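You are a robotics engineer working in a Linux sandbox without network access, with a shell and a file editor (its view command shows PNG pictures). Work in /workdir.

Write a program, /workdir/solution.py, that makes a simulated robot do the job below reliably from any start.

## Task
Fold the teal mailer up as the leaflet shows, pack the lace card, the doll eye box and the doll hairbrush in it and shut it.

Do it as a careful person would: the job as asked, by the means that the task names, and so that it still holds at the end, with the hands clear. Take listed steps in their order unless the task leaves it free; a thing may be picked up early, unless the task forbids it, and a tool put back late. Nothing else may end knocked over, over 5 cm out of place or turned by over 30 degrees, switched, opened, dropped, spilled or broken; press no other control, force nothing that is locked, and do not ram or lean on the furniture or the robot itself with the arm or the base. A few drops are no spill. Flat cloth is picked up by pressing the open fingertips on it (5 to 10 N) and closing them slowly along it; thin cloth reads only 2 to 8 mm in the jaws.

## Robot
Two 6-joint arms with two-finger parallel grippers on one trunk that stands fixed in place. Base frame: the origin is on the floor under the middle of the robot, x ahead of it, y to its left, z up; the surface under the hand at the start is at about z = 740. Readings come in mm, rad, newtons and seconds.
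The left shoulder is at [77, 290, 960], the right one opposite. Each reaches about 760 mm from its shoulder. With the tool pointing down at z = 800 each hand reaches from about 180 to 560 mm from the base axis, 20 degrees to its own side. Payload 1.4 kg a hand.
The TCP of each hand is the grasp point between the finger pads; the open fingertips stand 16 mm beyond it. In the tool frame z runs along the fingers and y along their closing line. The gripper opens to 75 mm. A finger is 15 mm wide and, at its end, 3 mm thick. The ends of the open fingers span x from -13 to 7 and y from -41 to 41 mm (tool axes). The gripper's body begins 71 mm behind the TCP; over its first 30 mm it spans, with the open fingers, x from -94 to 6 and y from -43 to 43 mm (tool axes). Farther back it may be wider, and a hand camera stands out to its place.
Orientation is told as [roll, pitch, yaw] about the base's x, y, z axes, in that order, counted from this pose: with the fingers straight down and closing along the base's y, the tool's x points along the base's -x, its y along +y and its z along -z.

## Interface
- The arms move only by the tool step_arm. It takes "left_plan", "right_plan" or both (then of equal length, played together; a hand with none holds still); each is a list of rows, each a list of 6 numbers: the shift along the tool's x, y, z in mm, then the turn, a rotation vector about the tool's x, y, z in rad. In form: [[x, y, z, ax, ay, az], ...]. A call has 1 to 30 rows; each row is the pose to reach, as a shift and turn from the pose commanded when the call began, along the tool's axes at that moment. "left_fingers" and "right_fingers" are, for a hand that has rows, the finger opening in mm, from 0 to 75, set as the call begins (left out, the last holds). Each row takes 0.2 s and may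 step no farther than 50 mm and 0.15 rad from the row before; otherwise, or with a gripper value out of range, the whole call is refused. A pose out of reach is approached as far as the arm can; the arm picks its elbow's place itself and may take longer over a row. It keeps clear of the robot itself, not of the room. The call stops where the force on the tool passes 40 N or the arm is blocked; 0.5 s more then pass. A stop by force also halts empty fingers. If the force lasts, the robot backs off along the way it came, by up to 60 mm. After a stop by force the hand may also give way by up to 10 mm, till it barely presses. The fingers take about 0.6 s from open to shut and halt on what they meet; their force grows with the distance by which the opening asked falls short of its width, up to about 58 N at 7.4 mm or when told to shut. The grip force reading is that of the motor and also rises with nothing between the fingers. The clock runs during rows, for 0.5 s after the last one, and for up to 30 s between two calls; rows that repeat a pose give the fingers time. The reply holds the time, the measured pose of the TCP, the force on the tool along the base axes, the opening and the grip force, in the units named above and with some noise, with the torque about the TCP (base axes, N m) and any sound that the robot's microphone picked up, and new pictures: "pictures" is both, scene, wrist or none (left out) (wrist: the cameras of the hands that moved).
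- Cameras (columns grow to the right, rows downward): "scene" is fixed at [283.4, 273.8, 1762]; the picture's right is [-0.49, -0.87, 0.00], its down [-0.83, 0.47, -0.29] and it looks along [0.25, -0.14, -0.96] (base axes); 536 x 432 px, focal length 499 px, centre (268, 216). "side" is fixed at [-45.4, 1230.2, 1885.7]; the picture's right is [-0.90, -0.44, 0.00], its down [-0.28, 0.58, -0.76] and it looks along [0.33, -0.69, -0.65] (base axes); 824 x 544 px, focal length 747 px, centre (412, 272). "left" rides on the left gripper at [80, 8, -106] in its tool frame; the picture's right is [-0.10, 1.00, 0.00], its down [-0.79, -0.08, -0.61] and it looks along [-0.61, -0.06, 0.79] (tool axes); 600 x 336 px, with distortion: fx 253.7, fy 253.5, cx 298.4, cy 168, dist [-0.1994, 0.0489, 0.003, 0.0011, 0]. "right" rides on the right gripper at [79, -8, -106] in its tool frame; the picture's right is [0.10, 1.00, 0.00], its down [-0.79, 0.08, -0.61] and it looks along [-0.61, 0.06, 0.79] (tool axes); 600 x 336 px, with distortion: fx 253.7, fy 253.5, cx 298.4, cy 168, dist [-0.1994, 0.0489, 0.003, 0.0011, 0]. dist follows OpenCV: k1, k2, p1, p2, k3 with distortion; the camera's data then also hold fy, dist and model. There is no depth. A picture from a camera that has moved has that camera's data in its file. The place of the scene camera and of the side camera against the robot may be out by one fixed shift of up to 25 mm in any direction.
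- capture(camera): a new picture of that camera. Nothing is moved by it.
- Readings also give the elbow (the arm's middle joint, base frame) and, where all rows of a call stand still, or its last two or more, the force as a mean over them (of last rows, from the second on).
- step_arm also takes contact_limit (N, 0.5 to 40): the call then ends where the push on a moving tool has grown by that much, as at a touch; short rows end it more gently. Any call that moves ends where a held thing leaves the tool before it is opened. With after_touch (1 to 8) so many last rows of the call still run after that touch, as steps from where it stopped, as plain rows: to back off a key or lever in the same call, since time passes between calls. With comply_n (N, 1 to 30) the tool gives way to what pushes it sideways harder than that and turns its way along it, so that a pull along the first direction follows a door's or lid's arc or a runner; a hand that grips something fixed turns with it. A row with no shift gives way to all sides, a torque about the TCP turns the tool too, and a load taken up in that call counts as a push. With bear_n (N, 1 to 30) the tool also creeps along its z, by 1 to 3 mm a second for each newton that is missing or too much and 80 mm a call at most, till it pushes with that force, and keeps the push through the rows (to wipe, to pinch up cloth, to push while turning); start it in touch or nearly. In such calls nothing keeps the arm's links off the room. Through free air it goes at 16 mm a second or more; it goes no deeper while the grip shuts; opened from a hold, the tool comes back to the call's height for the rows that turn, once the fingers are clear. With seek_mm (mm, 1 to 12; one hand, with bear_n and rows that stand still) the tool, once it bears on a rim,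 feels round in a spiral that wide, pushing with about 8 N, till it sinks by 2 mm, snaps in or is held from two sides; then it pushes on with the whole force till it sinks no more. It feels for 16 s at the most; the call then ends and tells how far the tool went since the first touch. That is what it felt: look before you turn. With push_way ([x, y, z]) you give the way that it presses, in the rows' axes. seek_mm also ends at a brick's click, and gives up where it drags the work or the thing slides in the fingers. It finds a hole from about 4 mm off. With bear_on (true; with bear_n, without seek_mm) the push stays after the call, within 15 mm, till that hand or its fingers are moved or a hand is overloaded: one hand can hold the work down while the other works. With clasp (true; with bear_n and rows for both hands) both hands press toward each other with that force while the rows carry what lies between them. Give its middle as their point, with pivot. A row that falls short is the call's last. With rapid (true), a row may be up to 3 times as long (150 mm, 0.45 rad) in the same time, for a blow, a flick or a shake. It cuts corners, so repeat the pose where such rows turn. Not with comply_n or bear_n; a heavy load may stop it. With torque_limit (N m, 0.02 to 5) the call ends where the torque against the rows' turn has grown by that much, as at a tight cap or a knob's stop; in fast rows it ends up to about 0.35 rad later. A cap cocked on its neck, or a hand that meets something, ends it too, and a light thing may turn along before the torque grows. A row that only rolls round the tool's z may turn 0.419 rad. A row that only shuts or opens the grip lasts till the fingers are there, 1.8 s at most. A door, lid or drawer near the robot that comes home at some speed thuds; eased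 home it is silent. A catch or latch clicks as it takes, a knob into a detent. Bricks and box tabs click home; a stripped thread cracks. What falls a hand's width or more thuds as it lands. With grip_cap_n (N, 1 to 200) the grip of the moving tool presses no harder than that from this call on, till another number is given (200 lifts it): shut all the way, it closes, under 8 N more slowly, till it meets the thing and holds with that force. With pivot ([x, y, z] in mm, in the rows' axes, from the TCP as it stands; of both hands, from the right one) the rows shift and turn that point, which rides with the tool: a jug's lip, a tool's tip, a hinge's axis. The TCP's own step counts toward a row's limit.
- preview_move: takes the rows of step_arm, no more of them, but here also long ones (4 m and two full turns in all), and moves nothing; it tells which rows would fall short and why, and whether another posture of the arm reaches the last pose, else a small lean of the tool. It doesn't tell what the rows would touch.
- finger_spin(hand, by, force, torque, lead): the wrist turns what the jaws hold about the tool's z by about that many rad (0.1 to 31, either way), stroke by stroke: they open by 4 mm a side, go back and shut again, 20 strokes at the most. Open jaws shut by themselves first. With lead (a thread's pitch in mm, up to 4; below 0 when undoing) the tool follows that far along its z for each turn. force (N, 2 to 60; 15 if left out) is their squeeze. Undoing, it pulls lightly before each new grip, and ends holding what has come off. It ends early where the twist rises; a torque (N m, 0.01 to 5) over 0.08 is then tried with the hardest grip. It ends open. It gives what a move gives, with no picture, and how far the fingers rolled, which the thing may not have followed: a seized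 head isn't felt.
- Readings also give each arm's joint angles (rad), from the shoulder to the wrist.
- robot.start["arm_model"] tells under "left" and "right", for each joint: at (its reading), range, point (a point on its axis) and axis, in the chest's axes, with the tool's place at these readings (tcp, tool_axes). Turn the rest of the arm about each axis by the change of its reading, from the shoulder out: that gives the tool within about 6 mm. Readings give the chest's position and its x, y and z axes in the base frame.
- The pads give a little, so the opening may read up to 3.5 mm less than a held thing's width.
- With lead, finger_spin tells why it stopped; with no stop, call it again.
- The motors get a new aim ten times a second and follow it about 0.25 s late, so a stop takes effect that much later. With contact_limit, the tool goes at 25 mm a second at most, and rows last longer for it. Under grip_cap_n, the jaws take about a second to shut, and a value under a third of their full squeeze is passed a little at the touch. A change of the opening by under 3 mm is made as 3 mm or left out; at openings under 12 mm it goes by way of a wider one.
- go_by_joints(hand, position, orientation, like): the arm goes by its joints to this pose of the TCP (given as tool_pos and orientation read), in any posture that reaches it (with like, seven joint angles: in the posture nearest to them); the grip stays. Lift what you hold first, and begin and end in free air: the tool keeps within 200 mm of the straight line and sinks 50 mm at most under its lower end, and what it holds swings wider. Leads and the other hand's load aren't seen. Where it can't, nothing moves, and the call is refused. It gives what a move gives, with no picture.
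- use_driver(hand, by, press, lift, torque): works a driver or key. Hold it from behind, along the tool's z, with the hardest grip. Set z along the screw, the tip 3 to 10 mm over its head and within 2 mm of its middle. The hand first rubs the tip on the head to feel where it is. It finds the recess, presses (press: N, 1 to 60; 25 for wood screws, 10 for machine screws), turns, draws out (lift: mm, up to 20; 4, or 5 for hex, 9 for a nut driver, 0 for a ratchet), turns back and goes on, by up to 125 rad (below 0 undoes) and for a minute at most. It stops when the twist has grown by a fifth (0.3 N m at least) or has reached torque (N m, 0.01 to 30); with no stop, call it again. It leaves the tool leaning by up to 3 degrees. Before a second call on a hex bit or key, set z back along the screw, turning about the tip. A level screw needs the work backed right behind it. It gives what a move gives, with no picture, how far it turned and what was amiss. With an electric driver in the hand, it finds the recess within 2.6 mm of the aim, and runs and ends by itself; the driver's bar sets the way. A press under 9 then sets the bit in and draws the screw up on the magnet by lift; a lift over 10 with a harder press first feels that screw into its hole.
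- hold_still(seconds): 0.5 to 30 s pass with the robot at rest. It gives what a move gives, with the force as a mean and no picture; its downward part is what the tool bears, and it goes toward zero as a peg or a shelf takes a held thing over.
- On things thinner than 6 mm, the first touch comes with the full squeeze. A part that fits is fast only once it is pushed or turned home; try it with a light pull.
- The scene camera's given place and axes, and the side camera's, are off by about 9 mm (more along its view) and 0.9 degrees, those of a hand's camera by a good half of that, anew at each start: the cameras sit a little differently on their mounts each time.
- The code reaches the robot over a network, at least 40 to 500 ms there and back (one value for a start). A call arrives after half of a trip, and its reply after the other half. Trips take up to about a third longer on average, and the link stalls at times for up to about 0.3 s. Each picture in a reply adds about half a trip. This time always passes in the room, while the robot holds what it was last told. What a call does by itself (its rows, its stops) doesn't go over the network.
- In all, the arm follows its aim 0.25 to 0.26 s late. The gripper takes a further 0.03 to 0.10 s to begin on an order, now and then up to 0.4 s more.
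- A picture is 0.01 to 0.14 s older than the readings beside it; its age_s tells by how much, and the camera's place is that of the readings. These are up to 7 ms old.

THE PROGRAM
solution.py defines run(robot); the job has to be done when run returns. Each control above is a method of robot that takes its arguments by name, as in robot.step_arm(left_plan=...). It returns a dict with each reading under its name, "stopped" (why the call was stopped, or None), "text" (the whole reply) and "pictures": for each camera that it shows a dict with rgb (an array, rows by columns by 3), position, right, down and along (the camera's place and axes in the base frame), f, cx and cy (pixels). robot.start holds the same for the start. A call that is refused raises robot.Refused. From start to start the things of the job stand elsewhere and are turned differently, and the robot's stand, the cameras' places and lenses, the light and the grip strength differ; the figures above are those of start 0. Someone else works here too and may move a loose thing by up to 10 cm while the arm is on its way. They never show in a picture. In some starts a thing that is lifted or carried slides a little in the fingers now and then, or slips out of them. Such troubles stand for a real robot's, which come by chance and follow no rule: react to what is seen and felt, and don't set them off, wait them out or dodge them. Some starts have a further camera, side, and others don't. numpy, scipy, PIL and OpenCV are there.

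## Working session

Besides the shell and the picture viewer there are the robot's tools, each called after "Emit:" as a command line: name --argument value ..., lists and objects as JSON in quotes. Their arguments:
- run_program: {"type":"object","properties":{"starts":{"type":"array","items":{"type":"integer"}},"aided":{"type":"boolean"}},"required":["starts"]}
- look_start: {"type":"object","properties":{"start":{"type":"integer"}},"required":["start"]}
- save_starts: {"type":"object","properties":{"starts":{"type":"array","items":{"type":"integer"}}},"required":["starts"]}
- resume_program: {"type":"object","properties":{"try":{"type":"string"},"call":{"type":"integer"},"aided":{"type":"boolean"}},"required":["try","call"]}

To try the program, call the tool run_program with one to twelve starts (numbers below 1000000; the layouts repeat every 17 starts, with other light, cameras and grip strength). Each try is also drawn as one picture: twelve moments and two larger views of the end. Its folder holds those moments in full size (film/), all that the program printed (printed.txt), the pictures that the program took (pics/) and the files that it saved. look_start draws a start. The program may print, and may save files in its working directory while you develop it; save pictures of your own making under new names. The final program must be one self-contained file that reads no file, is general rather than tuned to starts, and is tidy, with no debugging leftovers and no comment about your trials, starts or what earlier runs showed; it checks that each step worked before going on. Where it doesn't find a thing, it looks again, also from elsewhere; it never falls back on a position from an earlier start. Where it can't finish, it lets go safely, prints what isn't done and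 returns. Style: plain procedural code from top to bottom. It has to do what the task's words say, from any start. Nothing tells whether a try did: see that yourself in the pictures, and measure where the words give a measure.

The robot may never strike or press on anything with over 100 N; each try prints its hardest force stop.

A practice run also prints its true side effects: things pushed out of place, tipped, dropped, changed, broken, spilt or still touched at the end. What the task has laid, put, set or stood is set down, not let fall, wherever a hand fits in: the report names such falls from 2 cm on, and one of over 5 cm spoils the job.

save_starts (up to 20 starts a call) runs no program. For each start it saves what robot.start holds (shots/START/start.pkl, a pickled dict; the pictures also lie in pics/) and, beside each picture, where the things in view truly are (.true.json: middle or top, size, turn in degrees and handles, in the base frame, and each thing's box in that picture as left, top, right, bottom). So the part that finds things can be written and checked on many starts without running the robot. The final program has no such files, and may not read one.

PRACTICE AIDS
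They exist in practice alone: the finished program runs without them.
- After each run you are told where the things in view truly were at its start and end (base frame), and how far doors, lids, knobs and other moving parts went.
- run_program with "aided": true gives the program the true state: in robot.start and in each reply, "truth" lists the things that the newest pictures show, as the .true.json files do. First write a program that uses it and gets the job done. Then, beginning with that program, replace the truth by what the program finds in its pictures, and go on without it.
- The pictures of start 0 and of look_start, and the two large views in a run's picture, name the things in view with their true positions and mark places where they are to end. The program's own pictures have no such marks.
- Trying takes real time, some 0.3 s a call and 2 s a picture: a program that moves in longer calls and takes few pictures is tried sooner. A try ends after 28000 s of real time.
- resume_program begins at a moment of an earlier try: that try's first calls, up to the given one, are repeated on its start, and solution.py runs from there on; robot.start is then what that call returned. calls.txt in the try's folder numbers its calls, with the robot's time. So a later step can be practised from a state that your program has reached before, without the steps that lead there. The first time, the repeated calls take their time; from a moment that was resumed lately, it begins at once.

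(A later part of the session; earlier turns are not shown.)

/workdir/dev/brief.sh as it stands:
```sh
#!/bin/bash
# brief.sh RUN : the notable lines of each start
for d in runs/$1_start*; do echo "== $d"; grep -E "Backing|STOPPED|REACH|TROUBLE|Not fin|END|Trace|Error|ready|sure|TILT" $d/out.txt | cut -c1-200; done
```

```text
truly, at the end (base frame, mm): teal mailer right wall top middle [392.0, -13.0, 815.0], turned to 86.8 degrees (shut 90.0, open 0.0); teal mailer left wall top middle [419.0, 175.0, 815.0], turned to 84.5 degrees (shut 90.0, open 0.0); teal mailer right lid wing middle [395.0, -6.0, 785.0], turned to 89.7 degrees (shut 90.0, open 0.0); teal mailer right outer wall middle [392.0, -17.0, 778.0], turned to 89.6 degrees (shut 90.0, open 0.0); teal mailer right inner wall middle [393.0, -10.0, 779.0], turned to 92.6 degrees (shut 90.0, open 0.0); teal mailer left lid wing middle [419.0, 165.0, 785.0], turned to 94.2 degrees (shut 90.0, open 0.0); teal mailer left outer wall middle [420.0, 178.0, 778.0], turned to 89.7 degrees (shut 90.0, open 0.0); teal mailer left inner wall middle [419.0, 171.0, 779.0], turned to 94.9 degrees (shut 90.0, open 0.0); teal mailer lid middle [406.0, 81.0, 812.0], turned to 91.3 degrees (shut 90.0, open 0.0); teal mailer front wall middle [345.0, 90.0, 778.0], turned to 89.4 degrees (shut 90.0, open 0.0); teal mailer tuck flap middle [348.0, 89.0, 777.0], turned to 88.4 degrees (shut 90.0, open 0.0); teal mailer back wall middle [466.0, 72.0, 778.0], turned to 91.0 degrees (shut 90.0, open 0.0); pinned hair strip middle [385.0, -308.0, 756.0], turned 180.0 degrees; pinned hair strip middle [441.0, -308.0, 756.0], turned -180.0 degrees; pinned hair strip middle [497.0, -308.0, 756.0], turned -180.0 degrees; pinned hair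 strip middle [553.0, -308.0, 756.0], turned -180.0 degrees
truly, parts that move: teal mailer front wall turns from 90 (shut) to 0 (open) degrees: 0 at the start, 0 to 142.6 on the way, 89.4 at the end; teal mailer left front ear turns from 90 (shut) to 0 (open) degrees: -0 at the start, -14.8 to 168.5 on the way, 89.6 at the end; teal mailer right front ear turns from 90 (shut) to 0 (open) degrees: -0 at the start, -14.8 to 165.3 on the way, 89.6 at the end; teal mailer left outer wall turns from 90 (shut) to 0 (open) degrees: 0 at the start, -4.6 to 90.3 on the way, 89.7 at the end; teal mailer right outer wall turns from 90 (shut) to 0 (open) degrees: -0 at the start, -0.1 to 90.4 on the way, 89.6 at the end; teal mailer left inner wall turns from 90 (shut) to 0 (open) degrees: 0 at the start, 0 to 136.8 on the way, 94.9 at the end; teal mailer left wall top turns from 90 (shut) to 0 (open) degrees: 0 at the start, -0.6 to 90.7 on the way, 84.5 at the end; teal mailer right back ear turns from 90 (shut) to 0 (open) degrees: 0 at the start, -20.3 to 164.3 on the way, 89.6 at the end
real 1083 cpu 87 sim 1939.8

start 131: the program ran to its end; ended at 1726 s after 1023 calls; force stops 0; side effects: none; picture: runs/104_start131/film.png
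truly, at the start (base frame, mm): teal mailer middle [407.0, 8.0, 741.0], turned -77.0 degrees; lace card middle [377.0, -324.0, 748.0], turned 111.0 degrees; teal mailer inside top [411.0, 9.0, 743.0], turned -77.0 degrees; doll eye box middle [564.0, -299.0, 748.0], turned 157.0 degrees; doll hairbrush middle [640.0, -166.0, 748.0], turned -87.0 degrees; teal mailer front wall middle [312.0, -14.0, 741.0], turned to 0.0 degrees (shut 90.0, open 0.0); teal mailer left front ear middle [285.0, 106.0, 741.0], turned to -0.0 degrees (shut 90.0, open 0.0); teal mailer right front ear middle [340.0, -133.0, 741.0], turned to -0.0 degrees (shut 90.0, open 0.0); teal mailer left outer wall middle [376.0, 140.0, 741.0], turned to 0.0 degrees (shut 90.0, open 0.0); pinned hair strip middle [385.0, -408.0, 756.0], turned 180.0 degrees; teal mailer right inner wall middle [455.0, -201.0, 741.0], turned to 0.0 degrees (shut 90.0, open 0.0); teal mailer right wall top middle [446.0, -162.0, 741.0], turned to 0.0 degrees (shut 90.0, open 0.0); teal mailer left wall top middle [367.0, 178.0, 741.0], turned to 0.0 degrees (shut 90.0, open 0.0); teal mailer right outer wall middle [437.0, -124.0, 741.0], turned to -0.0 degrees (shut 90.0, open 0.0); pinned hair strip middle [441.0, -408.0, 756.0], turned -180.0 degrees; teal mailer left inner wall middle [359.0, 217.0, 741.0], turned to 0.0 degrees (shut 90.0, open 0.0)
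truly, at the end (base frame, mm): teal mailer right wall top middle [391.0, -9.0, 815.0], turned to 87.6 degrees (shut 90.0, open 0.0); teal mailer left wall top middle [413.0, 180.0, 815.0], turned to 84.5 degrees (shut 90.0, open 0.0); teal mailer right lid wing middle [393.0, -1.0, 785.0], turned to 89.6 degrees (shut 90.0, open 0.0); teal mailer right outer wall middle [391.0, -12.0, 778.0], turned to 89.6 degrees (shut 90.0, open 0.0); teal mailer right inner wall middle [391.0, -5.0, 779.0], turned to 91.8 degrees (shut 90.0, open 0.0); teal mailer left lid wing middle [414.0, 170.0, 785.0], turned to 93.7 degrees (shut 90.0, open 0.0); teal mailer left outer wall middle [414.0, 184.0, 778.0], turned to 89.7 degrees (shut 90.0, open 0.0); teal mailer left inner wall middle [413.0, 177.0, 779.0], turned to 94.9 degrees (shut 90.0, open 0.0); teal mailer lid middle [403.0, 86.0, 812.0], turned to 91.3 degrees (shut 90.0, open 0.0); teal mailer front wall middle [341.0, 93.0, 778.0], turned to 89.4 degrees (shut 90.0, open 0.0); teal mailer back wall middle [463.0, 79.0, 778.0], turned to 90.9 degrees (shut 90.0, open 0.0); pinned hair strip middle [385.0, -408.0, 756.0], turned 180.0 degrees; pinned hair strip middle [441.0, -408.0, 756.0], turned -180.0 degrees; pinned hair strip middle [497.0, -408.0, 756.0], turned -180.0 degrees; pinned hair strip middle [553.0, -408.0, 756.0], turned -180.0 degrees
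truly, parts that move: teal mailer front wall turns from 90 (shut) to 0 (open) degrees: 0 at the start, -0.1 to 142.7 on the way, 89.4 at the end; teal mailer left front ear turns from 90 (shut) to 0 (open) degrees: -0 at the start, -14.5 to 171.5 on the way, 89.6 at the end; teal mailer right front ear turns from 90 (shut) to 0 (open) degrees: -0 at the start, -15.2 to 164.4 on the way, 89.5 at the end; teal mailer left outer wall turns from 90 (shut) to 0 (open) degrees: 0 at the start, -4.3 to 90.5 on the way, 89.7 at the end; teal mailer right inner wall turns from 90 (shut) to 0 (open) degrees: 0 at the start, 0 to 134.9 on the way, 91.8 at the end; teal mailer right wall top turns from 90 (shut) to 0 (open) degrees: 0 at the start, -1.2 to 92.5 on the way, 87.6 at the end; teal mailer left wall top turns from 90 (shut) to 0 (open) degrees: 0 at the start, -0.6 to 91.3 on the way, 84.5 at the end; teal mailer right outer wall turns from 90 (shut) to 0 (open) degrees: -0 at the start, -0.1 to 90.4 on the way, 89.6 at the end
real 946 cpu 70 sim 1725.4

start 132: the program ran to its end; ended at 1838 s after 1053 calls; force stops 0; side effects: none; picture: runs/104_start132/film.png
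truly, at the start (base frame, mm): teal mailer middle [378.0, 228.0, 741.0], turned -120.0 degrees; lace card middle [400.0, -86.0, 748.0], turned -155.0 degrees; teal mailer inside top [381.0, 226.0, 743.0], turned -120.0 degrees; doll eye box middle [277.0, -79.0, 748.0], turned 139.0 degrees; doll hairbrush middle [546.0, -108.0, 748.0], turned -177.0 degrees; pinned hair strip middle [341.0, -496.0, 756.0], turned 0.0 degrees; pinned hair strip middle [397.0, -496.0, 756.0], turned 0.0 degrees; pinned hair strip middle [285.0, -496.0, 756.0], turned 0.0 degrees; pinned hair strip middle [453.0, -496.0, 756.0], turned 0.0 degrees; pinned hair strip middle [509.0, -496.0, 756.0], turned 0.0 degrees; teal mailer front wall middle [293.0, 276.0, 741.0], turned to 0.0 degrees (shut 90.0, open 0.0); pinned hair strip middle [565.0, -496.0, 756.0], turned 0.0 degrees; cracked eye middle [350.0, -690.0, 757.0], turned -90.0 degrees; teal mailer right front ear middle [233.0, 170.0, 741.0], turned to -0.0 degrees (shut 90.0, open 0.0); teal mailer right outer wall middle [311.0, 111.0, 741.0], turned to -0.0 degrees (shut 90.0, open 0.0); teal mailer left front ear middle [355.0, 382.0, 741.0], turned to -0.0 degrees (shut 90.0, open 0.0)
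truly, at the end (base frame, mm): teal mailer right wall top middle [380.0, -13.0, 815.0], turned to 86.7 degrees (shut 90.0, open 0.0); teal mailer left wall top middle [404.0, 176.0, 815.0], turned to 86.0 degrees (shut 90.0, open 0.0); teal mailer right lid wing middle [382.0, -4.0, 785.0], turned to 91.6 degrees (shut 90.0, open 0.0); teal mailer right outer wall middle [379.0, -16.0, 778.0], turned to 89.6 degrees (shut 90.0, open 0.0); teal mailer right inner wall middle [380.0, -9.0, 779.0], turned to 92.8 degrees (shut 90.0, open 0.0); teal mailer left lid wing middle [404.0, 166.0, 785.0], turned to 94.1 degrees (shut 90.0, open 0.0); teal mailer left outer wall middle [404.0, 179.0, 778.0], turned to 89.6 degrees (shut 90.0, open 0.0); teal mailer left inner wall middle [403.0, 172.0, 779.0], turned to 93.5 degrees (shut 90.0, open 0.0); teal mailer lid middle [392.0, 81.0, 812.0], turned to 91.2 degrees (shut 90.0, open 0.0); pinned hair strip middle [341.0, -208.0, 756.0], turned -180.0 degrees; pinned hair strip middle [397.0, -208.0, 756.0], turned -180.0 degrees; teal mailer front wall middle [330.0, 89.0, 778.0], turned to 89.3 degrees (shut 90.0, open 0.0); pinned hair strip middle [285.0, -208.0, 756.0], turned 180.0 degrees; teal mailer back wall middle [452.0, 74.0, 778.0], turned to 91.0 degrees (shut 90.0, open 0.0); pinned hair strip middle [453.0, -208.0, 756.0], turned -180.0 degrees; pinned hair strip middle [509.0, -208.0, 756.0], turned -180.0 degrees
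truly, parts that move: teal mailer front wall turns from 90 (shut) to 0 (open) degrees: 0 at the start, 0 to 143.4 on the way, 89.3 at the end; teal mailer right front ear turns from 90 (shut) to 0 (open) degrees: -0 at the start, -17.8 to 164 on the way, 89.5 at the end; teal mailer right outer wall turns from 90 (shut) to 0 (open) degrees: -0 at the start, -0.1 to 90.3 on the way, 89.6 at the end; teal mailer left front ear turns from 90 (shut) to 0 (open) degrees: -0 at the start, -14.1 to 168.2 on the way, 89.6 at the end; teal mailer left outer wall turns from 90 (shut) to 0 (open) degrees: 0 at the start, -2.1 to 90.3 on the way, 89.6 at the end; teal mailer left wall top turns from 90 (shut) to 0 (open) degrees: 0 at the start, -0.6 to 91.7 on the way, 86 at the end; teal mailer left inner wall turns from 90 (shut) to 0 (open) degrees: 0 at the start, 0 to 136.6 on the way, 93.5 at the end; teal mailer right back ear turns from 90 (shut) to 0 (open) degrees: 0 at the start, -20.8 to 164.3 on the way, 89.6 at the end
real 1015 cpu 78 sim 1837.2

start 133: the program ran to its end; ended at 1198 s after 663 calls; force stops 3, the hardest at 47 N; side effects: mailer right dust is still touched; mailer right roll is still touched; mailer right inner is still touched; mailer left side is still touched; mailer left inner is still touched; mailer left roll is still touched; picture: runs/104_start133/film.png
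truly, at the start (base frame, mm): teal mailer middle [334.0, 241.0, 741.0], turned -64.0 degrees; lace card middle [502.0, -90.0, 748.0], turned -128.0 degrees; teal mailer inside top [338.0, 243.0, 743.0], turned -64.0 degrees; doll eye box middle [297.0, -42.0, 748.0], turned 153.0 degrees; doll hairbrush middle [609.0, 21.0, 748.0], turned -164.0 degrees; pinned hair strip middle [397.0, -496.0, 756.0], turned 0.0 degrees; pinned hair strip middle [341.0, -496.0, 756.0], turned 0.0 degrees; pinned hair strip middle [453.0, -496.0, 756.0], turned 0.0 degrees; pinned hair strip middle [285.0, -496.0, 756.0], turned 0.0 degrees; pinned hair strip middle [509.0, -496.0, 756.0], turned 0.0 degrees; teal mailer front wall middle [247.0, 198.0, 741.0], turned to 0.0 degrees (shut 90.0, open 0.0); pinned hair strip middle [565.0, -496.0, 756.0], turned 0.0 degrees; teal mailer right front ear middle [302.0, 89.0, 741.0], turned to -0.0 degrees (shut 90.0, open 0.0); teal mailer right outer wall middle [394.0, 120.0, 741.0], turned to -0.0 degrees (shut 90.0, open 0.0); pinned hair strip middle [397.0, -208.0, 756.0], turned -180.0 degrees; pinned hair strip middle [341.0, -208.0, 756.0], turned -180.0 degrees
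truly, at the end (base frame, mm): teal mailer middle [239.0, 360.0, 978.0], turned 161.0 degrees; lace card middle [506.0, -88.0, 748.0], turned -129.0 degrees; teal mailer inside top [239.0, 356.0, 977.0], turned 161.0 degrees; doll eye box middle [237.0, -110.0, 748.0], turned 81.0 degrees; doll hairbrush middle [638.0, -54.0, 748.0], turned -157.0 degrees; teal mailer left inner wall middle [295.0, 307.0, 1043.0], turned to 120.8 degrees (shut 90.0, open 0.0); teal mailer left outer wall middle [303.0, 308.0, 1043.0], turned to 90.4 degrees (shut 90.0, open 0.0); teal mailer left wall top middle [280.0, 284.0, 1063.0], turned to 58.7 degrees (shut 90.0, open 0.0); teal mailer left front ear middle [295.0, 335.0, 1069.0], turned to 90.0 degrees (shut 90.0, open 0.0); teal mailer left back ear middle [304.0, 280.0, 1016.0], turned to 90.0 degrees (shut 90.0, open 0.0); teal mailer front wall middle [213.0, 384.0, 1044.0], turned to 83.4 degrees (shut 90.0, open 0.0); teal mailer back wall middle [228.0, 290.0, 953.0], turned to 82.6 degrees (shut 90.0, open 0.0); teal mailer left lid wing middle [272.0, 191.0, 1054.0], turned to 23.5 degrees (shut 90.0, open 0.0); teal mailer lid middle [180.0, 218.0, 995.0], turned to -3.9 degrees (shut 90.0, open 0.0); teal mailer tuck flap middle [134.0, 147.0, 1033.0], turned to -1.3 degrees (shut 90.0, open 0.0); teal mailer right back ear middle [146.0, 336.0, 932.0], turned to 96.2 degrees (shut 90.0, open 0.0)
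truly, parts that move: teal mailer front wall turns from 90 (shut) to 0 (open) degrees: 0 at the start, 0 to 143.4 on the way, 83.4 at the end; teal mailer right front ear turns from 90 (shut) to 0 (open) degrees: -0 at the start, -17.5 to 166.6 on the way, 92.9 at the end; teal mailer right outer wall turns from 90 (shut) to 0 (open) degrees: -0 at the start, -0.1 to 8.9 on the way, 8.1 at the end; teal mailer left inner wall turns from 90 (shut) to 0 (open) degrees: 0 at the start, 0 to 137.6 on the way, 120.8 at the end; teal mailer left wall top turns from 90 (shut) to 0 (open) degrees: 0 at the start, -0.5 to 70 on the way, 58.7 at the end; teal mailer left outer wall turns from 90 (shut) to 0 (open) degrees: 0 at the start, -2.8 to 90.4 on the way, 90.4 at the end; teal mailer left front ear turns from 90 (shut) to 0 (open) degrees: -0 at the start, -15.5 to 166.7 on the way, 90 at the end; teal mailer left back ear turns from 90 (shut) to 0 (open) degrees: 0 at the start, -18.3 to 167.8 on the way, 90 at the end
real 750 cpu 130 sim 1197.2

start 134: the program ran to its end; ended at 1047 s after 616 calls; force stops 3, the hardest at 45 N; side effects: mailer right dust is still touched; mailer right side is still touched; mailer left side is still touched; mailer left inner is still touched; mailer left roll is still touched; picture: runs/104_start134/film.png
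truly, at the start (base frame, mm): teal mailer middle [361.0, 55.0, 741.0], turned -68.0 degrees; lace card middle [251.0, -179.0, 748.0], turned -71.0 degrees; teal mailer inside top [365.0, 56.0, 743.0], turned -68.0 degrees; doll eye box middle [597.0, -77.0, 748.0], turned -12.0 degrees; doll hairbrush middle [566.0, -165.0, 748.0], turned -91.0 degrees; teal mailer left outer wall middle [310.0, 180.0, 741.0], turned to 0.0 degrees (shut 90.0, open 0.0); teal mailer right inner wall middle [442.0, -143.0, 741.0], turned to 0.0 degrees (shut 90.0, open 0.0); teal mailer right front ear middle [318.0, -96.0, 741.0], turned to -0.0 degrees (shut 90.0, open 0.0); teal mailer front wall middle [271.0, 18.0, 741.0], turned to 0.0 degrees (shut 90.0, open 0.0); teal mailer right wall top middle [428.0, -107.0, 741.0], turned to 0.0 degrees (shut 90.0, open 0.0); teal mailer left front ear middle [225.0, 131.0, 741.0], turned to -0.0 degrees (shut 90.0, open 0.0); pinned hair strip middle [341.0, -308.0, 756.0], turned -180.0 degrees; teal mailer right outer wall middle [412.0, -70.0, 741.0], turned to -0.0 degrees (shut 90.0, open 0.0); pinned hair strip middle [397.0, -308.0, 756.0], turned -180.0 degrees; teal mailer left wall top middle [295.0, 216.0, 741.0], turned to 0.0 degrees (shut 90.0, open 0.0); teal mailer back wall middle [452.0, 92.0, 741.0], turned to -0.0 degrees (shut 90.0, open 0.0)
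truly, at the end (base frame, mm): teal mailer middle [247.0, 369.0, 948.0], turned 166.0 degrees; lace card middle [251.0, -179.0, 748.0], turned -71.0 degrees; teal mailer inside top [246.0, 365.0, 947.0], turned 166.0 degrees; doll eye box middle [597.0, -77.0, 748.0], turned -12.0 degrees; doll hairbrush middle [566.0, -165.0, 748.0], turned -91.0 degrees; teal mailer left outer wall middle [330.0, 328.0, 997.0], turned to 90.3 degrees (shut 90.0, open 0.0); teal mailer left inner wall middle [324.0, 328.0, 999.0], turned to 120.0 degrees (shut 90.0, open 0.0); teal mailer left back ear middle [322.0, 295.0, 978.0], turned to 90.0 degrees (shut 90.0, open 0.0); teal mailer left front ear middle [332.0, 361.0, 1016.0], turned to 89.9 degrees (shut 90.0, open 0.0); teal mailer left wall top middle [317.0, 311.0, 1028.0], turned to 59.6 degrees (shut 90.0, open 0.0); teal mailer back wall middle [229.0, 295.0, 945.0], turned to 82.1 degrees (shut 90.0, open 0.0); teal mailer front wall middle [245.0, 408.0, 1011.0], turned to 83.8 degrees (shut 90.0, open 0.0); teal mailer tuck flap middle [188.0, 129.0, 938.0], turned to -1.4 degrees (shut 90.0, open 0.0); teal mailer left lid wing middle [310.0, 188.0, 991.0], turned to 24.7 degrees (shut 90.0, open 0.0); teal mailer lid middle [206.0, 217.0, 960.0], turned to -64.7 degrees (shut 90.0, open 0.0); teal mailer right front ear middle [143.0, 410.0, 981.0], turned to 73.2 degrees (shut 90.0, open 0.0)
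truly, parts that move: teal mailer left outer wall turns from 90 (shut) to 0 (open) degrees: 0 at the start, -5 to 90.9 on the way, 90.3 at the end; teal mailer right inner wall turns from 90 (shut) to 0 (open) degrees: 0 at the start, 0 to 44.6 on the way, 15 at the end; teal mailer right front ear turns from 90 (shut) to 0 (open) degrees: -0 at the start, -18.5 to 163.5 on the way, 73.2 at the end; teal mailer front wall turns from 90 (shut) to 0 (open) degrees: 0 at the start, 0 to 143.9 on the way, 83.8 at the end; teal mailer right wall top turns from 90 (shut) to 0 (open) degrees: 0 at the start, -1.9 to 2.9 on the way, 0 at the end; teal mailer left front ear turns from 90 (shut) to 0 (open) degrees: -0 at the start, -15.4 to 168.2 on the way, 89.9 at the end; teal mailer right outer wall turns from 90 (shut) to 0 (open) degrees: -0 at the start, -0.5 to 2.3 on the way, -0.5 at the end; teal mailer left wall top turns from 90 (shut) to 0 (open) degrees: 0 at the start, -0.7 to 70.4 on the way, 59.6 at the end
real 653 cpu 116 sim 1046.4
```

```bash
cd /workdir; dev/brief.sh 104
```

```text
== runs/104_start120
ready 24 station 427 -205 ck 110
STOPPED 644 stopped in row 2 (left hand): the force on the tool passed its limit at 41 N (the readings are from after the stop); the commanded pose is now the measured one
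STOPPED 645 stopped in row 4 (left hand): the force on the tool passed its limit at 44 N (the readings are from after the stop); the commanded pose is now the measured one
STOPPED 646 stopped in row 2 (left hand): the force on the tool passed its limit at 44 N (the readings are from after the stop); the commanded pose is now the measured one
  at 646 ['fold_side', 'latch_side', 'press', 'follow', 'send', 'send', 'send'] Backing off: stopped in row 2 (left hand): the force on the tool passed its limit at 44 N (the readings are from after t
fold t1200 (332 167 6) off 35 -184 63 TILT23 s12,20,29,7,31,17,35,4,4,21,10,26 front=100/84 back=115/82 lid=82/-50 tuck=85/-2 LFear=100/90 LBear=0/90 Lwing=90/23 Louter=18/90 Ltop=49/59 Linner=75/121 
Not finished: the mailer could not be made out
== runs/104_start121
ready 24 station 463 -205 ck 110
STOPPED 652 stopped in row 3 (left hand): the force on the tool passed its limit at 43 N (the readings are from after the stop); the commanded pose is now the measured one
STOPPED 654 stopped in row 2 (left hand): the force on the tool passed its limit at 40 N (the readings are from after the stop); the commanded pose is now the measured one
  sure 706 93 132
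  at 813 ['put_aside', 'pick_up', 'pick_up'] Backing off: the fingers came down on the doll eye box
END front=89 back=91 lid=91 tuck=88? LFear=90 LBear=90? Lwing=92 Louter=90 Ltop=86 Linner=94 RFear=90 RBear=90 Rwing=91 Router=90 Rtop=88 Rinner=92
== runs/104_start124
ready 24 station 472 -349 ck 110
STOPPED 542 stopped in row 2 (left hand): the force on the tool passed its limit at 40 N (the readings are from after the stop); the commanded pose is now the measured one
STOPPED 543 stopped in row 4 (left hand): the force on the tool passed its limit at 40 N (the readings are from after the stop); the commanded pose is now the measured one
STOPPED 544 stopped in row 2 (left hand): the force on the tool passed its limit at 41 N (the readings are from after the stop); the commanded pose is now the measured one
  at 544 ['fold_side', 'latch_side', 'press', 'follow', 'send', 'send', 'send'] Backing off: stopped in row 2 (left hand): the force on the tool passed its limit at 41 N (the readings are from after t
END front=89 back=91 lid=92 tuck=88 LFear=90 LBear=90? Lwing=96 Louter=90 Ltop=85 Linner=95 RFear=90 RBear=90 Rwing=94 Router=90 Rtop=87 Rinner=92
== runs/104_start125
ready 24 station 418 -256 ck 110
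STOPPED 606 stopped in row 3 (left hand): the force on the tool passed its limit at 45 N (the readings are from after the stop); the commanded pose is now the measured one
STOPPED 607 stopped in row 4 (left hand): the force on the tool passed its limit at 44 N (the readings are from after the stop); the commanded pose is now the measured one
STOPPED 608 stopped in row 3 (left hand): the force on the tool passed its limit at 41 N (the readings are from after the stop); the commanded pose is now the measured one
  at 608 ['fold_side', 'latch_side', 'press', 'follow', 'send', 'send', 'send'] Backing off: stopped in row 3 (left hand): the force on the tool passed its limit at 41 N (the readings are from after t
fold t1241 (241 499 -27) off 20 98 55 TILT28 s1,9,13,5,0,13,19,16,13,4,5,8 front=65/83 back=55/83 lid=83/-27 tuck=60/-1 Lwing=40/27 Louter=77/90 Ltop=11/59 Linner=51/121 RFear=115/86 RBear=120/87 Rwin
Not finished: the mailer could not be made out
== runs/104_start127
ready 24 station 475 -250 ck 110
  sure 618 73 101
END front=89 back=91 lid=91 tuck=88? LFear=90 LBear=90? Lwing=94 Louter=90 Ltop=86 Linner=94 RFear=90 RBear=90 Rwing=90 Router=90 Rtop=87 Rinner=93
== runs/104_start128
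ready 24 station 514 -298 ck 110
  sure 303 76 103
  at 563 ['fold_side', 'pull_walls_up', 'guide', 'guide'] Backing off: the right fingers are held up
  sure 754 92 124
END front=89 back=91 lid=91 tuck=88 LFear=90 LBear=90? Lwing=94 Louter=90 Ltop=84 Linner=95 RFear=90 RBear=90 Rwing=90 Router=90 Rtop=87 Rinner=93
== runs/104_start131
ready 24 station 520 -406 ck 110
END front=89 back=91 lid=91 tuck=88? LFear=90 LBear=90? Lwing=94 Louter=90 Ltop=84 Linner=95 RFear=90 RBear=90 Rwing=90 Router=90 Rtop=88 Rinner=92
== runs/104_start132
ready 23 station 427 -202 ck 105
  sure 391 65 91
END front=89 back=91 lid=91 tuck=88? LFear=90 LBear=90 Lwing=94 Louter=90 Ltop=86 Linner=94 RFear=90 RBear=90 Rwing=92 Router=90 Rtop=87 Rinner=93
== runs/104_start133
ready 24 station 421 -211 ck 110
STOPPED 634 stopped in row 3 (left hand): the force on the tool passed its limit at 47 N (the readings are from after the stop); the commanded pose is now the measured one
STOPPED 635 stopped in row 4 (left hand): the force on the tool passed its limit at 47 N (the readings are from after the stop); the commanded pose is now the measured one
STOPPED 636 stopped in row 3 (left hand): the force on the tool passed its limit at 43 N (the readings are from after the stop); the commanded pose is now the measured one
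  at 636 ['fold_side', 'latch_side', 'press', 'follow', 'send', 'send', 'send'] Backing off: stopped in row 3 (left hand): the force on the tool passed its limit at 43 N (the readings are from after t
fold t1197 (163 144 -60) off -76 -216 -311 TILT56 s0,12,3,11,13,28,9,11,22,24,6,22 front=120/83 back=68/83 lid=53/-4 tuck=105/-1 LFear=80/90 LBear=75/90 Lwing=2/24 Louter=45/90 Ltop=42/59 Linner=77/12
Not finished: the mailer could not be made out
== runs/104_start134
ready 24 station 412 -304 ck 110
STOPPED 587 stopped in row 3 (left hand): the force on the tool passed its limit at 44 N (the readings are from after the stop); the commanded pose is now the measured one
STOPPED 588 stopped in row 4 (left hand): the force on the tool passed its limit at 42 N (the readings are from after the stop); the commanded pose is now the measured one
STOPPED 589 stopped in row 3 (left hand): the force on the tool passed its limit at 45 N (the readings are from after the stop); the commanded pose is now the measured one
  at 589 ['fold_side', 'latch_side', 'press', 'follow', 'send', 'send', 'send'] Backing off: stopped in row 3 (left hand): the force on the tool passed its limit at 45 N (the readings are from after t
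fold t1046 (266 203 -62) off 19 -166 -318 TILT32 s2,10,16,10,6,17,2,13,5,13,4,12 front=125/84 back=113/82 lid=-0/-65 tuck=125/-1 LFear=101/90 LBear=95/90 Lwing=55/25 Louter=65/90 Ltop=31/60 Linner=105
Not finished: the mailer could not be made out
```

```bash
cd /workdir && cat src/i_sides.py && cat src/f_look.py
```

```text
# ---------------------------------------------------------------- the ears and the side walls

def rolled(side, outer, bend):
    """The pose of an inner wall with the outer wall at one angle and the two creases above it bent by another in all."""
    top = np.interp(bend, (20, 40, 125, 180), (0, 8, 11, 90))
    angles = {f"{side} outer": outer, f"{side} top": top, f"{side} inner": bend - top}
    return panel_poses(refolded(angles))[f"{side} inner"], angles


def side_bend(side):
    return S.mailer.angles[f"{side} top"] + S.mailer.angles[f"{side} inner"]


def side_pose(side, outer, bend, lean, opening, reach, u=-12, pitch=27):
    """The pose of a hand whose inner fingertip bears on an inner wall, reach mm from its end."""
    s, M = SIDES[side], rolled(side, outer, bend)[0]
    R = turn(way(0, -np.radians(pitch * np.interp(outer, (20, 90), (0.1, 1))))) @ aimed(-90 * s, lean, 180)
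    if outer + bend < 66:
        point = apply(M, (u, 248.2 * s, 0)) + reach * leaning(bearing(-90 * s), 24) + way(0, 2.5 * s, -2)
    else:
        point = apply(M, (u, (248.2 - reach) * s, np.interp(bend, (90, 150), (-3.5, 0))))
    return tip_at(R, point + R[:, 1] * np.sign(R[:, 1] @ way(0, s, -1)) * opening / 2)


def raising_steps(side):
    """(outer, bend, lean, opening, reach) on the way from behind an inner wall to above the upright side.

    The fingers open while the hand still moves inward: a finger that drew back would pull the side down again.
    """
    start, rest = S.mailer.angles[f"{side} outer"], side_bend(side)
    reach = np.clip((73 * np.sin(np.radians(start)) + 70 * np.sin(np.radians(start + rest)) - 7) / np.cos(np.radians(24)), 10, 20)
    steps, opening = [(start, rest, 34, 0, reach)], 0
    for outer, bend, lean in ((3, 0, 34), (8, 0, 34), (14, 0, 34), (21, 0, 34), (30, 40, 34), (38, 43, 34), (46, 45, 34), (54, 46, 34),
                              (62, 47, 34), (70, 48, 33), (77, 49, 30), (84, 50, 26), (90, 53, 22), (90, 62, 14), (90, 71, 7), (90, 80, 7)):
        if outer > start + 2:
            opening, reach = min(opening + 10.5 * (outer > 35), 75), min(reach + 2, 20)
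            steps.append((outer, max(bend, rest + np.interp(outer - start, (0, 3, 8, 21), (0, 4, 8, 15))), lean, opening, reach))
    return steps


def ear_pull(hand, opening, height, v=96, u=0):
    return resting(slanted(0, -12 * SIDES[hand], 90 * SIDES[hand]), spot(u, v * SIDES[hand], height), opening)


def hold_floor(hand):
    """Slides the mailer to where both hands reach it and presses its floor down, out of the other hand's way."""
    if S.mailer.angles["left outer"] > 80:
        slide_box(WALLS_PLACE)
    else:
        slide_blank(WALLS_PLACE, 11)
    if hand == "left":
        press_down(hand, aimed(-40, 17, 171), spot(-19, 27, CARD))
    else:
        press_down(hand, aimed(45, 20, 194), spot(-8, -29, CARD))


# How the hand slants (see slanted) while it sweeps an ear: with the ear open, half way and far in.
EAR_SLANTS = {"left front ear": vec([(24, -39, 92), (27, -44, 135), (-2, -29, 99)]),
              "left back ear": vec([(1, -51, 156), (27, -39, 226), (30, -41, 258)]),
              "right front ear": vec([(26, 32, -89), (26, 46, -140), (-12, 37, -96)]),
              "right back ear": vec([(5, 53, -157), (23, 39, -226), (29, 43, -249)])}


def fold_ear(name):
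    side, wall, _ = name.split()
    s = SIDES[side]
    point = (73.5 if wall == "back" else -73.5, s * 136.5, -4)

    def attitude_at(angle):
        return slanted(*[np.interp(angle, (10, 85, 165), column) for column in EAR_SLANTS[name].T])

    def pose_at(angle):
        x, y, z = apply(panel_at(name, angle), point)
        return tip_at(attitude_at(angle), (x, y, max(z, TABLE + 13)))

    hold_floor(other(side))
    start = S.mailer.angles[name] * (S.mailer.angles[name] > 12)
    travel(side, raised(pose_at(start - 38), way(0, 22 * s, 24)), 0)
    follow(side, [pose_at(start - 38), pose_at(start - 22)], step=8)
    angles = [angle for angle in (-8, 4, 16, 30, 48, 68, 90, 110, 128, 144, 156, 165) if angle > start - 15]
    pushes = np.outer(np.interp(angles, (0, 100, 165), (0.6, 1, 2.4)), UP)
    guide(side, [pose_at(angle) for angle in angles], [panel_at(name, angle)[:3, :3] for angle in angles], pushes, (1, 1, 2.5))
    follow(side, [pose_at(a) for a in (150, 130, 110, 90, 70)], step=12)
    S.mailer.angles[name] = 88
    lift_off(other(side))


def lead_side(side, steps, push, most):
    for outer, bend, lean, opening, reach in steps:
        guide(side, [side_pose(side, outer, bend, lean, opening, reach)], rolled(side, outer, bend)[0][:3, :3], push, most, fingers=opening, slack=15)
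        S.mailer.angles.update(rolled(side, outer, bend)[1])


def raise_side(side):
    steps = raising_steps(side)
    first = side_pose(side, *steps[0])
    start = raised(first, way(0, (6.5 + 0.4 * steps[0][4]) * SIDES[side]))
    travel(side, raised(start, 28 * UP), 0)
    follow(side, [start, first], step=6)
    lead_side(side, steps[1:], (0, 0, 1.7), (1, 3, 3))


def raise_side_again(side):
    """Takes a side that has sprung back between the fingers and stands it up."""
    outer = S.mailer.angles[f"{side} outer"]
    first = side_pose(side, outer, 108, 92 - outer, 68, 24)
    travel(side, raised(first, -np.interp(side_bend(side), (45, 110), (68, 40)) * first[:3, 2] + 10 * UP), 68)
    follow(side, [first], step=6)
    steps = [(angle, 108, 92 - angle, 48, 24) for angle in np.linspace(outer, 91, 7)]
    lead_side(side, steps + [(91, 108, 2, 52, 20), (90, 109, 3, 58, 15)], (0, 0, 0.3), (1, 3, 1))


def pull_walls_up(hand):
    """Presses on the top edges of both ears of the hand's own side and draws them together, which stands their walls up."""
    middle = 0.6 * (S.mailer.angles["front"] - S.mailer.angles["back"])
    aside = np.zeros(3)
    travel(hand, ear_pull(hand, 75, 100, u=middle), 75)
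    for _ in range(3):
        follow(hand, [raised(ear_pull(hand, 75, 80, u=middle), aside)], step=8)
        settle(hand)
        follow(hand, [raised(ear_pull(hand, 75, 73, u=middle), aside)] * 2, step=3, push=[0 * UP, -3 * UP])
        miss = (spot(middle, 96 * SIDES[hand], 0) - fingertip(hand)) * (1, 1, 0)
        if np.linalg.norm(miss) < 4.5:
            break
        aside += 0.6 * miss
    for t in np.r_[-0.2, -0.1, np.linspace(0, 1, 11), 1]:
        opening = min(75 - 40 * t, 75)
        pose = ear_pull(hand, opening, 73 - 10 * max(t, 0), 97, middle * min(1 - t, 1))
        guide(hand, [pose], np.eye(3), -np.interp(t, (-0.3, 0, 1), (3, 10, 16)) * UP, (3, 2.5, 0), fingers=opening, slack=28)
    if fingertip(hand)[2] < TABLE + 57:
        raise Trouble("a finger has slipped off its ear")
    S.mailer.angles.update(front=86, back=86)


def release_ears(hand):
    """Swings the ears under the fingertips back in before it leaves them."""
    for v in (95, 91, 87, 84, 84):
        if (fingertip(hand) - spot(0, 0, 0)) @ way(0, SIDES[hand]) > 86:
            guide(hand, [ear_pull(hand, 35, 62, v)], np.eye(3), way(0, -1.5 * SIDES[hand], -8), (3, 3, 0), slack=60)
    lift_off(hand, 40)


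PALM = vec(8, 0, -68)


def astride(side, v, z, pitch=33):
    return tip_at(slanted(pitch, 0, 180), spot(14, v * SIDES[side], z))


def latch_side(side):
    """Presses a side's top down with the palm while the fingers close gently on its two walls, till the tabs click."""
    def press(force, pitch=33, **options):
        pose = astride(side, 94.5, max(fingertip(side)[2] - TABLE - force / 10, 4), pitch)
        follow(side, [pose], push=-force * UP, jolts=2, **{"rest": 3, **options})

    arm, S.clicks = S.arms[side], 0
    steps = [(90, 89, 6, 75, 17), (90, 99, 5, 70, 14), (90, 110, 4, 63, 12)]
    lead_side(side, [step for step in steps if step[1] > side_bend(side)], (0, 0, 1.7), (1, 3, 3))
    for step in ((90, 122, 3, 55, 13, -4, 29), (90, 130, 2, 51, 12, 4, 31), (90, 140, 1, 45, 12, 12, 33)):
        guide(side, [side_pose(side, *step)], rolled(side, *step[:2])[0][:3, :3], (0, 0, 1.5), (2, 3, 4), fingers=step[3])
    guide(side, [astride(side, 79, 30), astride(side, 81, 25)], np.eye(3), -UP, (2, 2, 3))
    follow(side, [astride(side, 94, 20)], step=3, fingers=15, rest=6, push=-2 * UP)
    if S.reply[side + "_grip_width"] > 21:
        raise Trouble(f"the {side} inner wall is jammed")
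    arm.contact = PALM
    for light in (9, 15, 5, 12):
        press(light, fingers=15)
        for squeeze in (3, 7, 13):
            if S.reply[side + "_grip_width"] > 10.3:
                press(light, fingers=0, grip_cap_n=squeeze, rest=8)
        if S.reply[side + "_grip_width"] < 6:
            raise Trouble(f"the {side} walls are not between the fingers")
        for force in (16, 19, 22, 24):
            if S.clicks < 2:
                press(force, grip_cap_n=3)
        press(24, fingers=13.5, grip_cap_n=200)
        press(26, 35)
        press(26, 34)
        if S.clicks >= 2:
            break
    press(14)
    S.mailer.angles.update(side_angles(side, *((90, 180) if S.clicks else (51, 115))))


def leave_top(side):
    follow(side, [astride(side, 94.5, 14)])
    S.arms[side].contact = TIP
    follow(side, [astride(side, 94.5, 16)], fingers=26)
    follow(side, [astride(side, 94.5, 16), raised(astride(side, 94.5, 92), way(-36, 0))], step=12)


def fold_side(side):
    """Stands a side up against its two ears and latches its inner wall over them."""
    ears = [f"{hand} {wall} ear" for hand in {side, "right"} for wall in ("front", "back") if S.mailer.angles[f"{hand} outer"] < 25]
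    look(ears)
    for name in sorted(ears):
        fold([name], 78, fold_ear, name)
    hold_floor(other(side))
    if side_bend(side) < 44 or S.mailer.angles[f"{side} outer"] < 25:
        raise_side(side)
    else:
        raise_side_again(side)
    lift_off(other(side), 55)
    if side == "left":
        pull_walls_up("right")
        latch_side(side)
        release_ears("right")
        leave_top(side)
    else:
        grip_side("left")
        latch_side(side)
        leave_top(side)
        leave_side("left")


# ---------------------------------------------------------------- looking

# Where the right hand looks down on the table from: x, y, its camera's bearing and its lean away from that.
LOOKOUTS = [(410, -10, 90, -5), (420, -170, 90, -5), (400, -340, -90, -5), (330, -120, 180, 0), (450, -150, 200, 15)]


def high_pose(x, y, camera, lean, height):
    toward = turn([0, 0, np.radians(camera)])[:, 0]
    return tip_at(attitude(leaning(-toward, lean), toward), (x, y, TABLE + height))


def has_room(hand, pose):
    q = posture(hand, pose)
    return q is not None and surroundings(hand)(q, 0) > 28


def views_from(hand, lookouts):
    views = []
    for pose in [high_pose(*lookout, 210) for lookout in lookouts]:
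        if has_room(hand, pose):
            travel(hand, pose, 0)
            call("hold_still", seconds=0.5)
            views.append(take_view(hand))
    return views


def stand_by(*hands):
    """Takes hands to where they are out of the way and their cameras see the mailer."""
    for hand in hands:
        s = SIDES[hand]
        points = np.linspace(S.mailer.place[:2] + (-40, 160 * s), (300, 260 * s), 4)
        poses = [high_pose(*point, camera * s, 10, 230) for point in points for camera in (70, 95)]
        travel(hand, next((pose for pose in poses if has_room(hand, pose)), PARKED[hand]), 0)
        if S.arms[hand].lost:
            jump(hand, S.arms[hand].goal)


def look(changed=(), hands=HANDS):
    """Reads the mailer's place and folds, of which some may have changed; searches for it if need be. Gives the views."""
    for _ in range(3):
        try:
            stand_by(*hands)
        except Trouble as trouble:
            if hands != HANDS:
                raise
            back_off(trouble)
            continue
        call("hold_still", seconds=0.5)
        views, known = [take_view(name) for name in (*hands, "scene")], S.mailer
        results = [(read_mailer(views, changed), S.mailer)]
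        for view in views[::-1]:
            if results[-1][0] > 0.8:
                break
            S.mailer = refolded({}, known)
            S.mailer.place = search_mailer(view, known.place[2] + np.radians(np.arange(-45, 46, 3)))[0]
            results.append((read_mailer(views, changed), S.mailer))
        share, S.mailer = max(results, key=lambda result: result[0])
        if share > 0.7:
            return views
        changed = FOLDS
    raise Trouble("the mailer could not be made out")


def make_sure(hand):
    """Checks from close by that the mailer is still where it was last seen."""
    view = take_view(hand)
    found, expected = rim_counts([view], [view.camera], S.mailer, PANELS, 6)
    if found.sum() < 0.45 * expected.sum() - 10:
        raise Trouble("the mailer is not where it was")


def find_things(names, views=()):
    """Finds things in these views (but the left hand's, which is too far off), or else from one lookout after the other."""
    missing, lookouts = list(names), list(LOOKOUTS)
    while missing:
        for name in list(missing):
            fits = [locate_thing(view, name, vec(S.station[0] + 30, -160), 310) for view in views if view.name != "left"]
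            fit, place = max(fits, key=lambda result: result[0], default=(0, None))
            if fit > SURE:
                S.things[name] = place
                missing.remove(name)
        if missing and not lookouts:
            raise Trouble(f"the {missing[0]} was not found")
        if missing:
            views = views_from("right", [lookouts.pop(0)])


def withdraw(hand):
    """Stops a hand pressing; it lets go of the card, or puts a thing back where it took it, and rises."""
    arm, width = S.arms[hand], S.reply[hand + "_grip_width"]
    arm.goal, arm.push, arm.extra, arm.contact = true_pose(hand), np.zeros(3), np.zeros(3), TIP
    if len(arm.load) and width > 5:
        return put_on_table(*S.taken)
    arm.load = np.zeros((0, 3))
    if fingertip(hand)[2] < TABLE + 215:
        inward = unit((arm.points[0] - fingertip(hand)) * (1, 1, 0)) * (arm.q[ELBOW] < 0.9)
        send({hand: [arm.q] * 4}, {hand: min(width + 20 * (width > arm.opening + 1), 75)}, grip_cap_n=200)
        for back in (72, 45, 20):
            pose = raised(arm.goal, (98 - back) * UP - back * arm.goal[:3, 2] + 15 * inward)
            q = posture(hand, pose)
            if q is not None and box_gaps(PLATFORM, *arm_balls(hand, q, 0))[:-3].min() > 25:
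                return follow(hand, [pose], step=10)


def back_off(trouble):
    """Withdraws both hands, first the one that moved last, as the other may be holding the mailer down."""
    print("Backing off:", trouble)
    waiting = [S.working, other(S.working)]
    for hand in waiting * 3:
        try:
            if hand in waiting:
                withdraw(hand)
                waiting.remove(hand)
        except Trouble as more:
            print("Backing off:", more)
```

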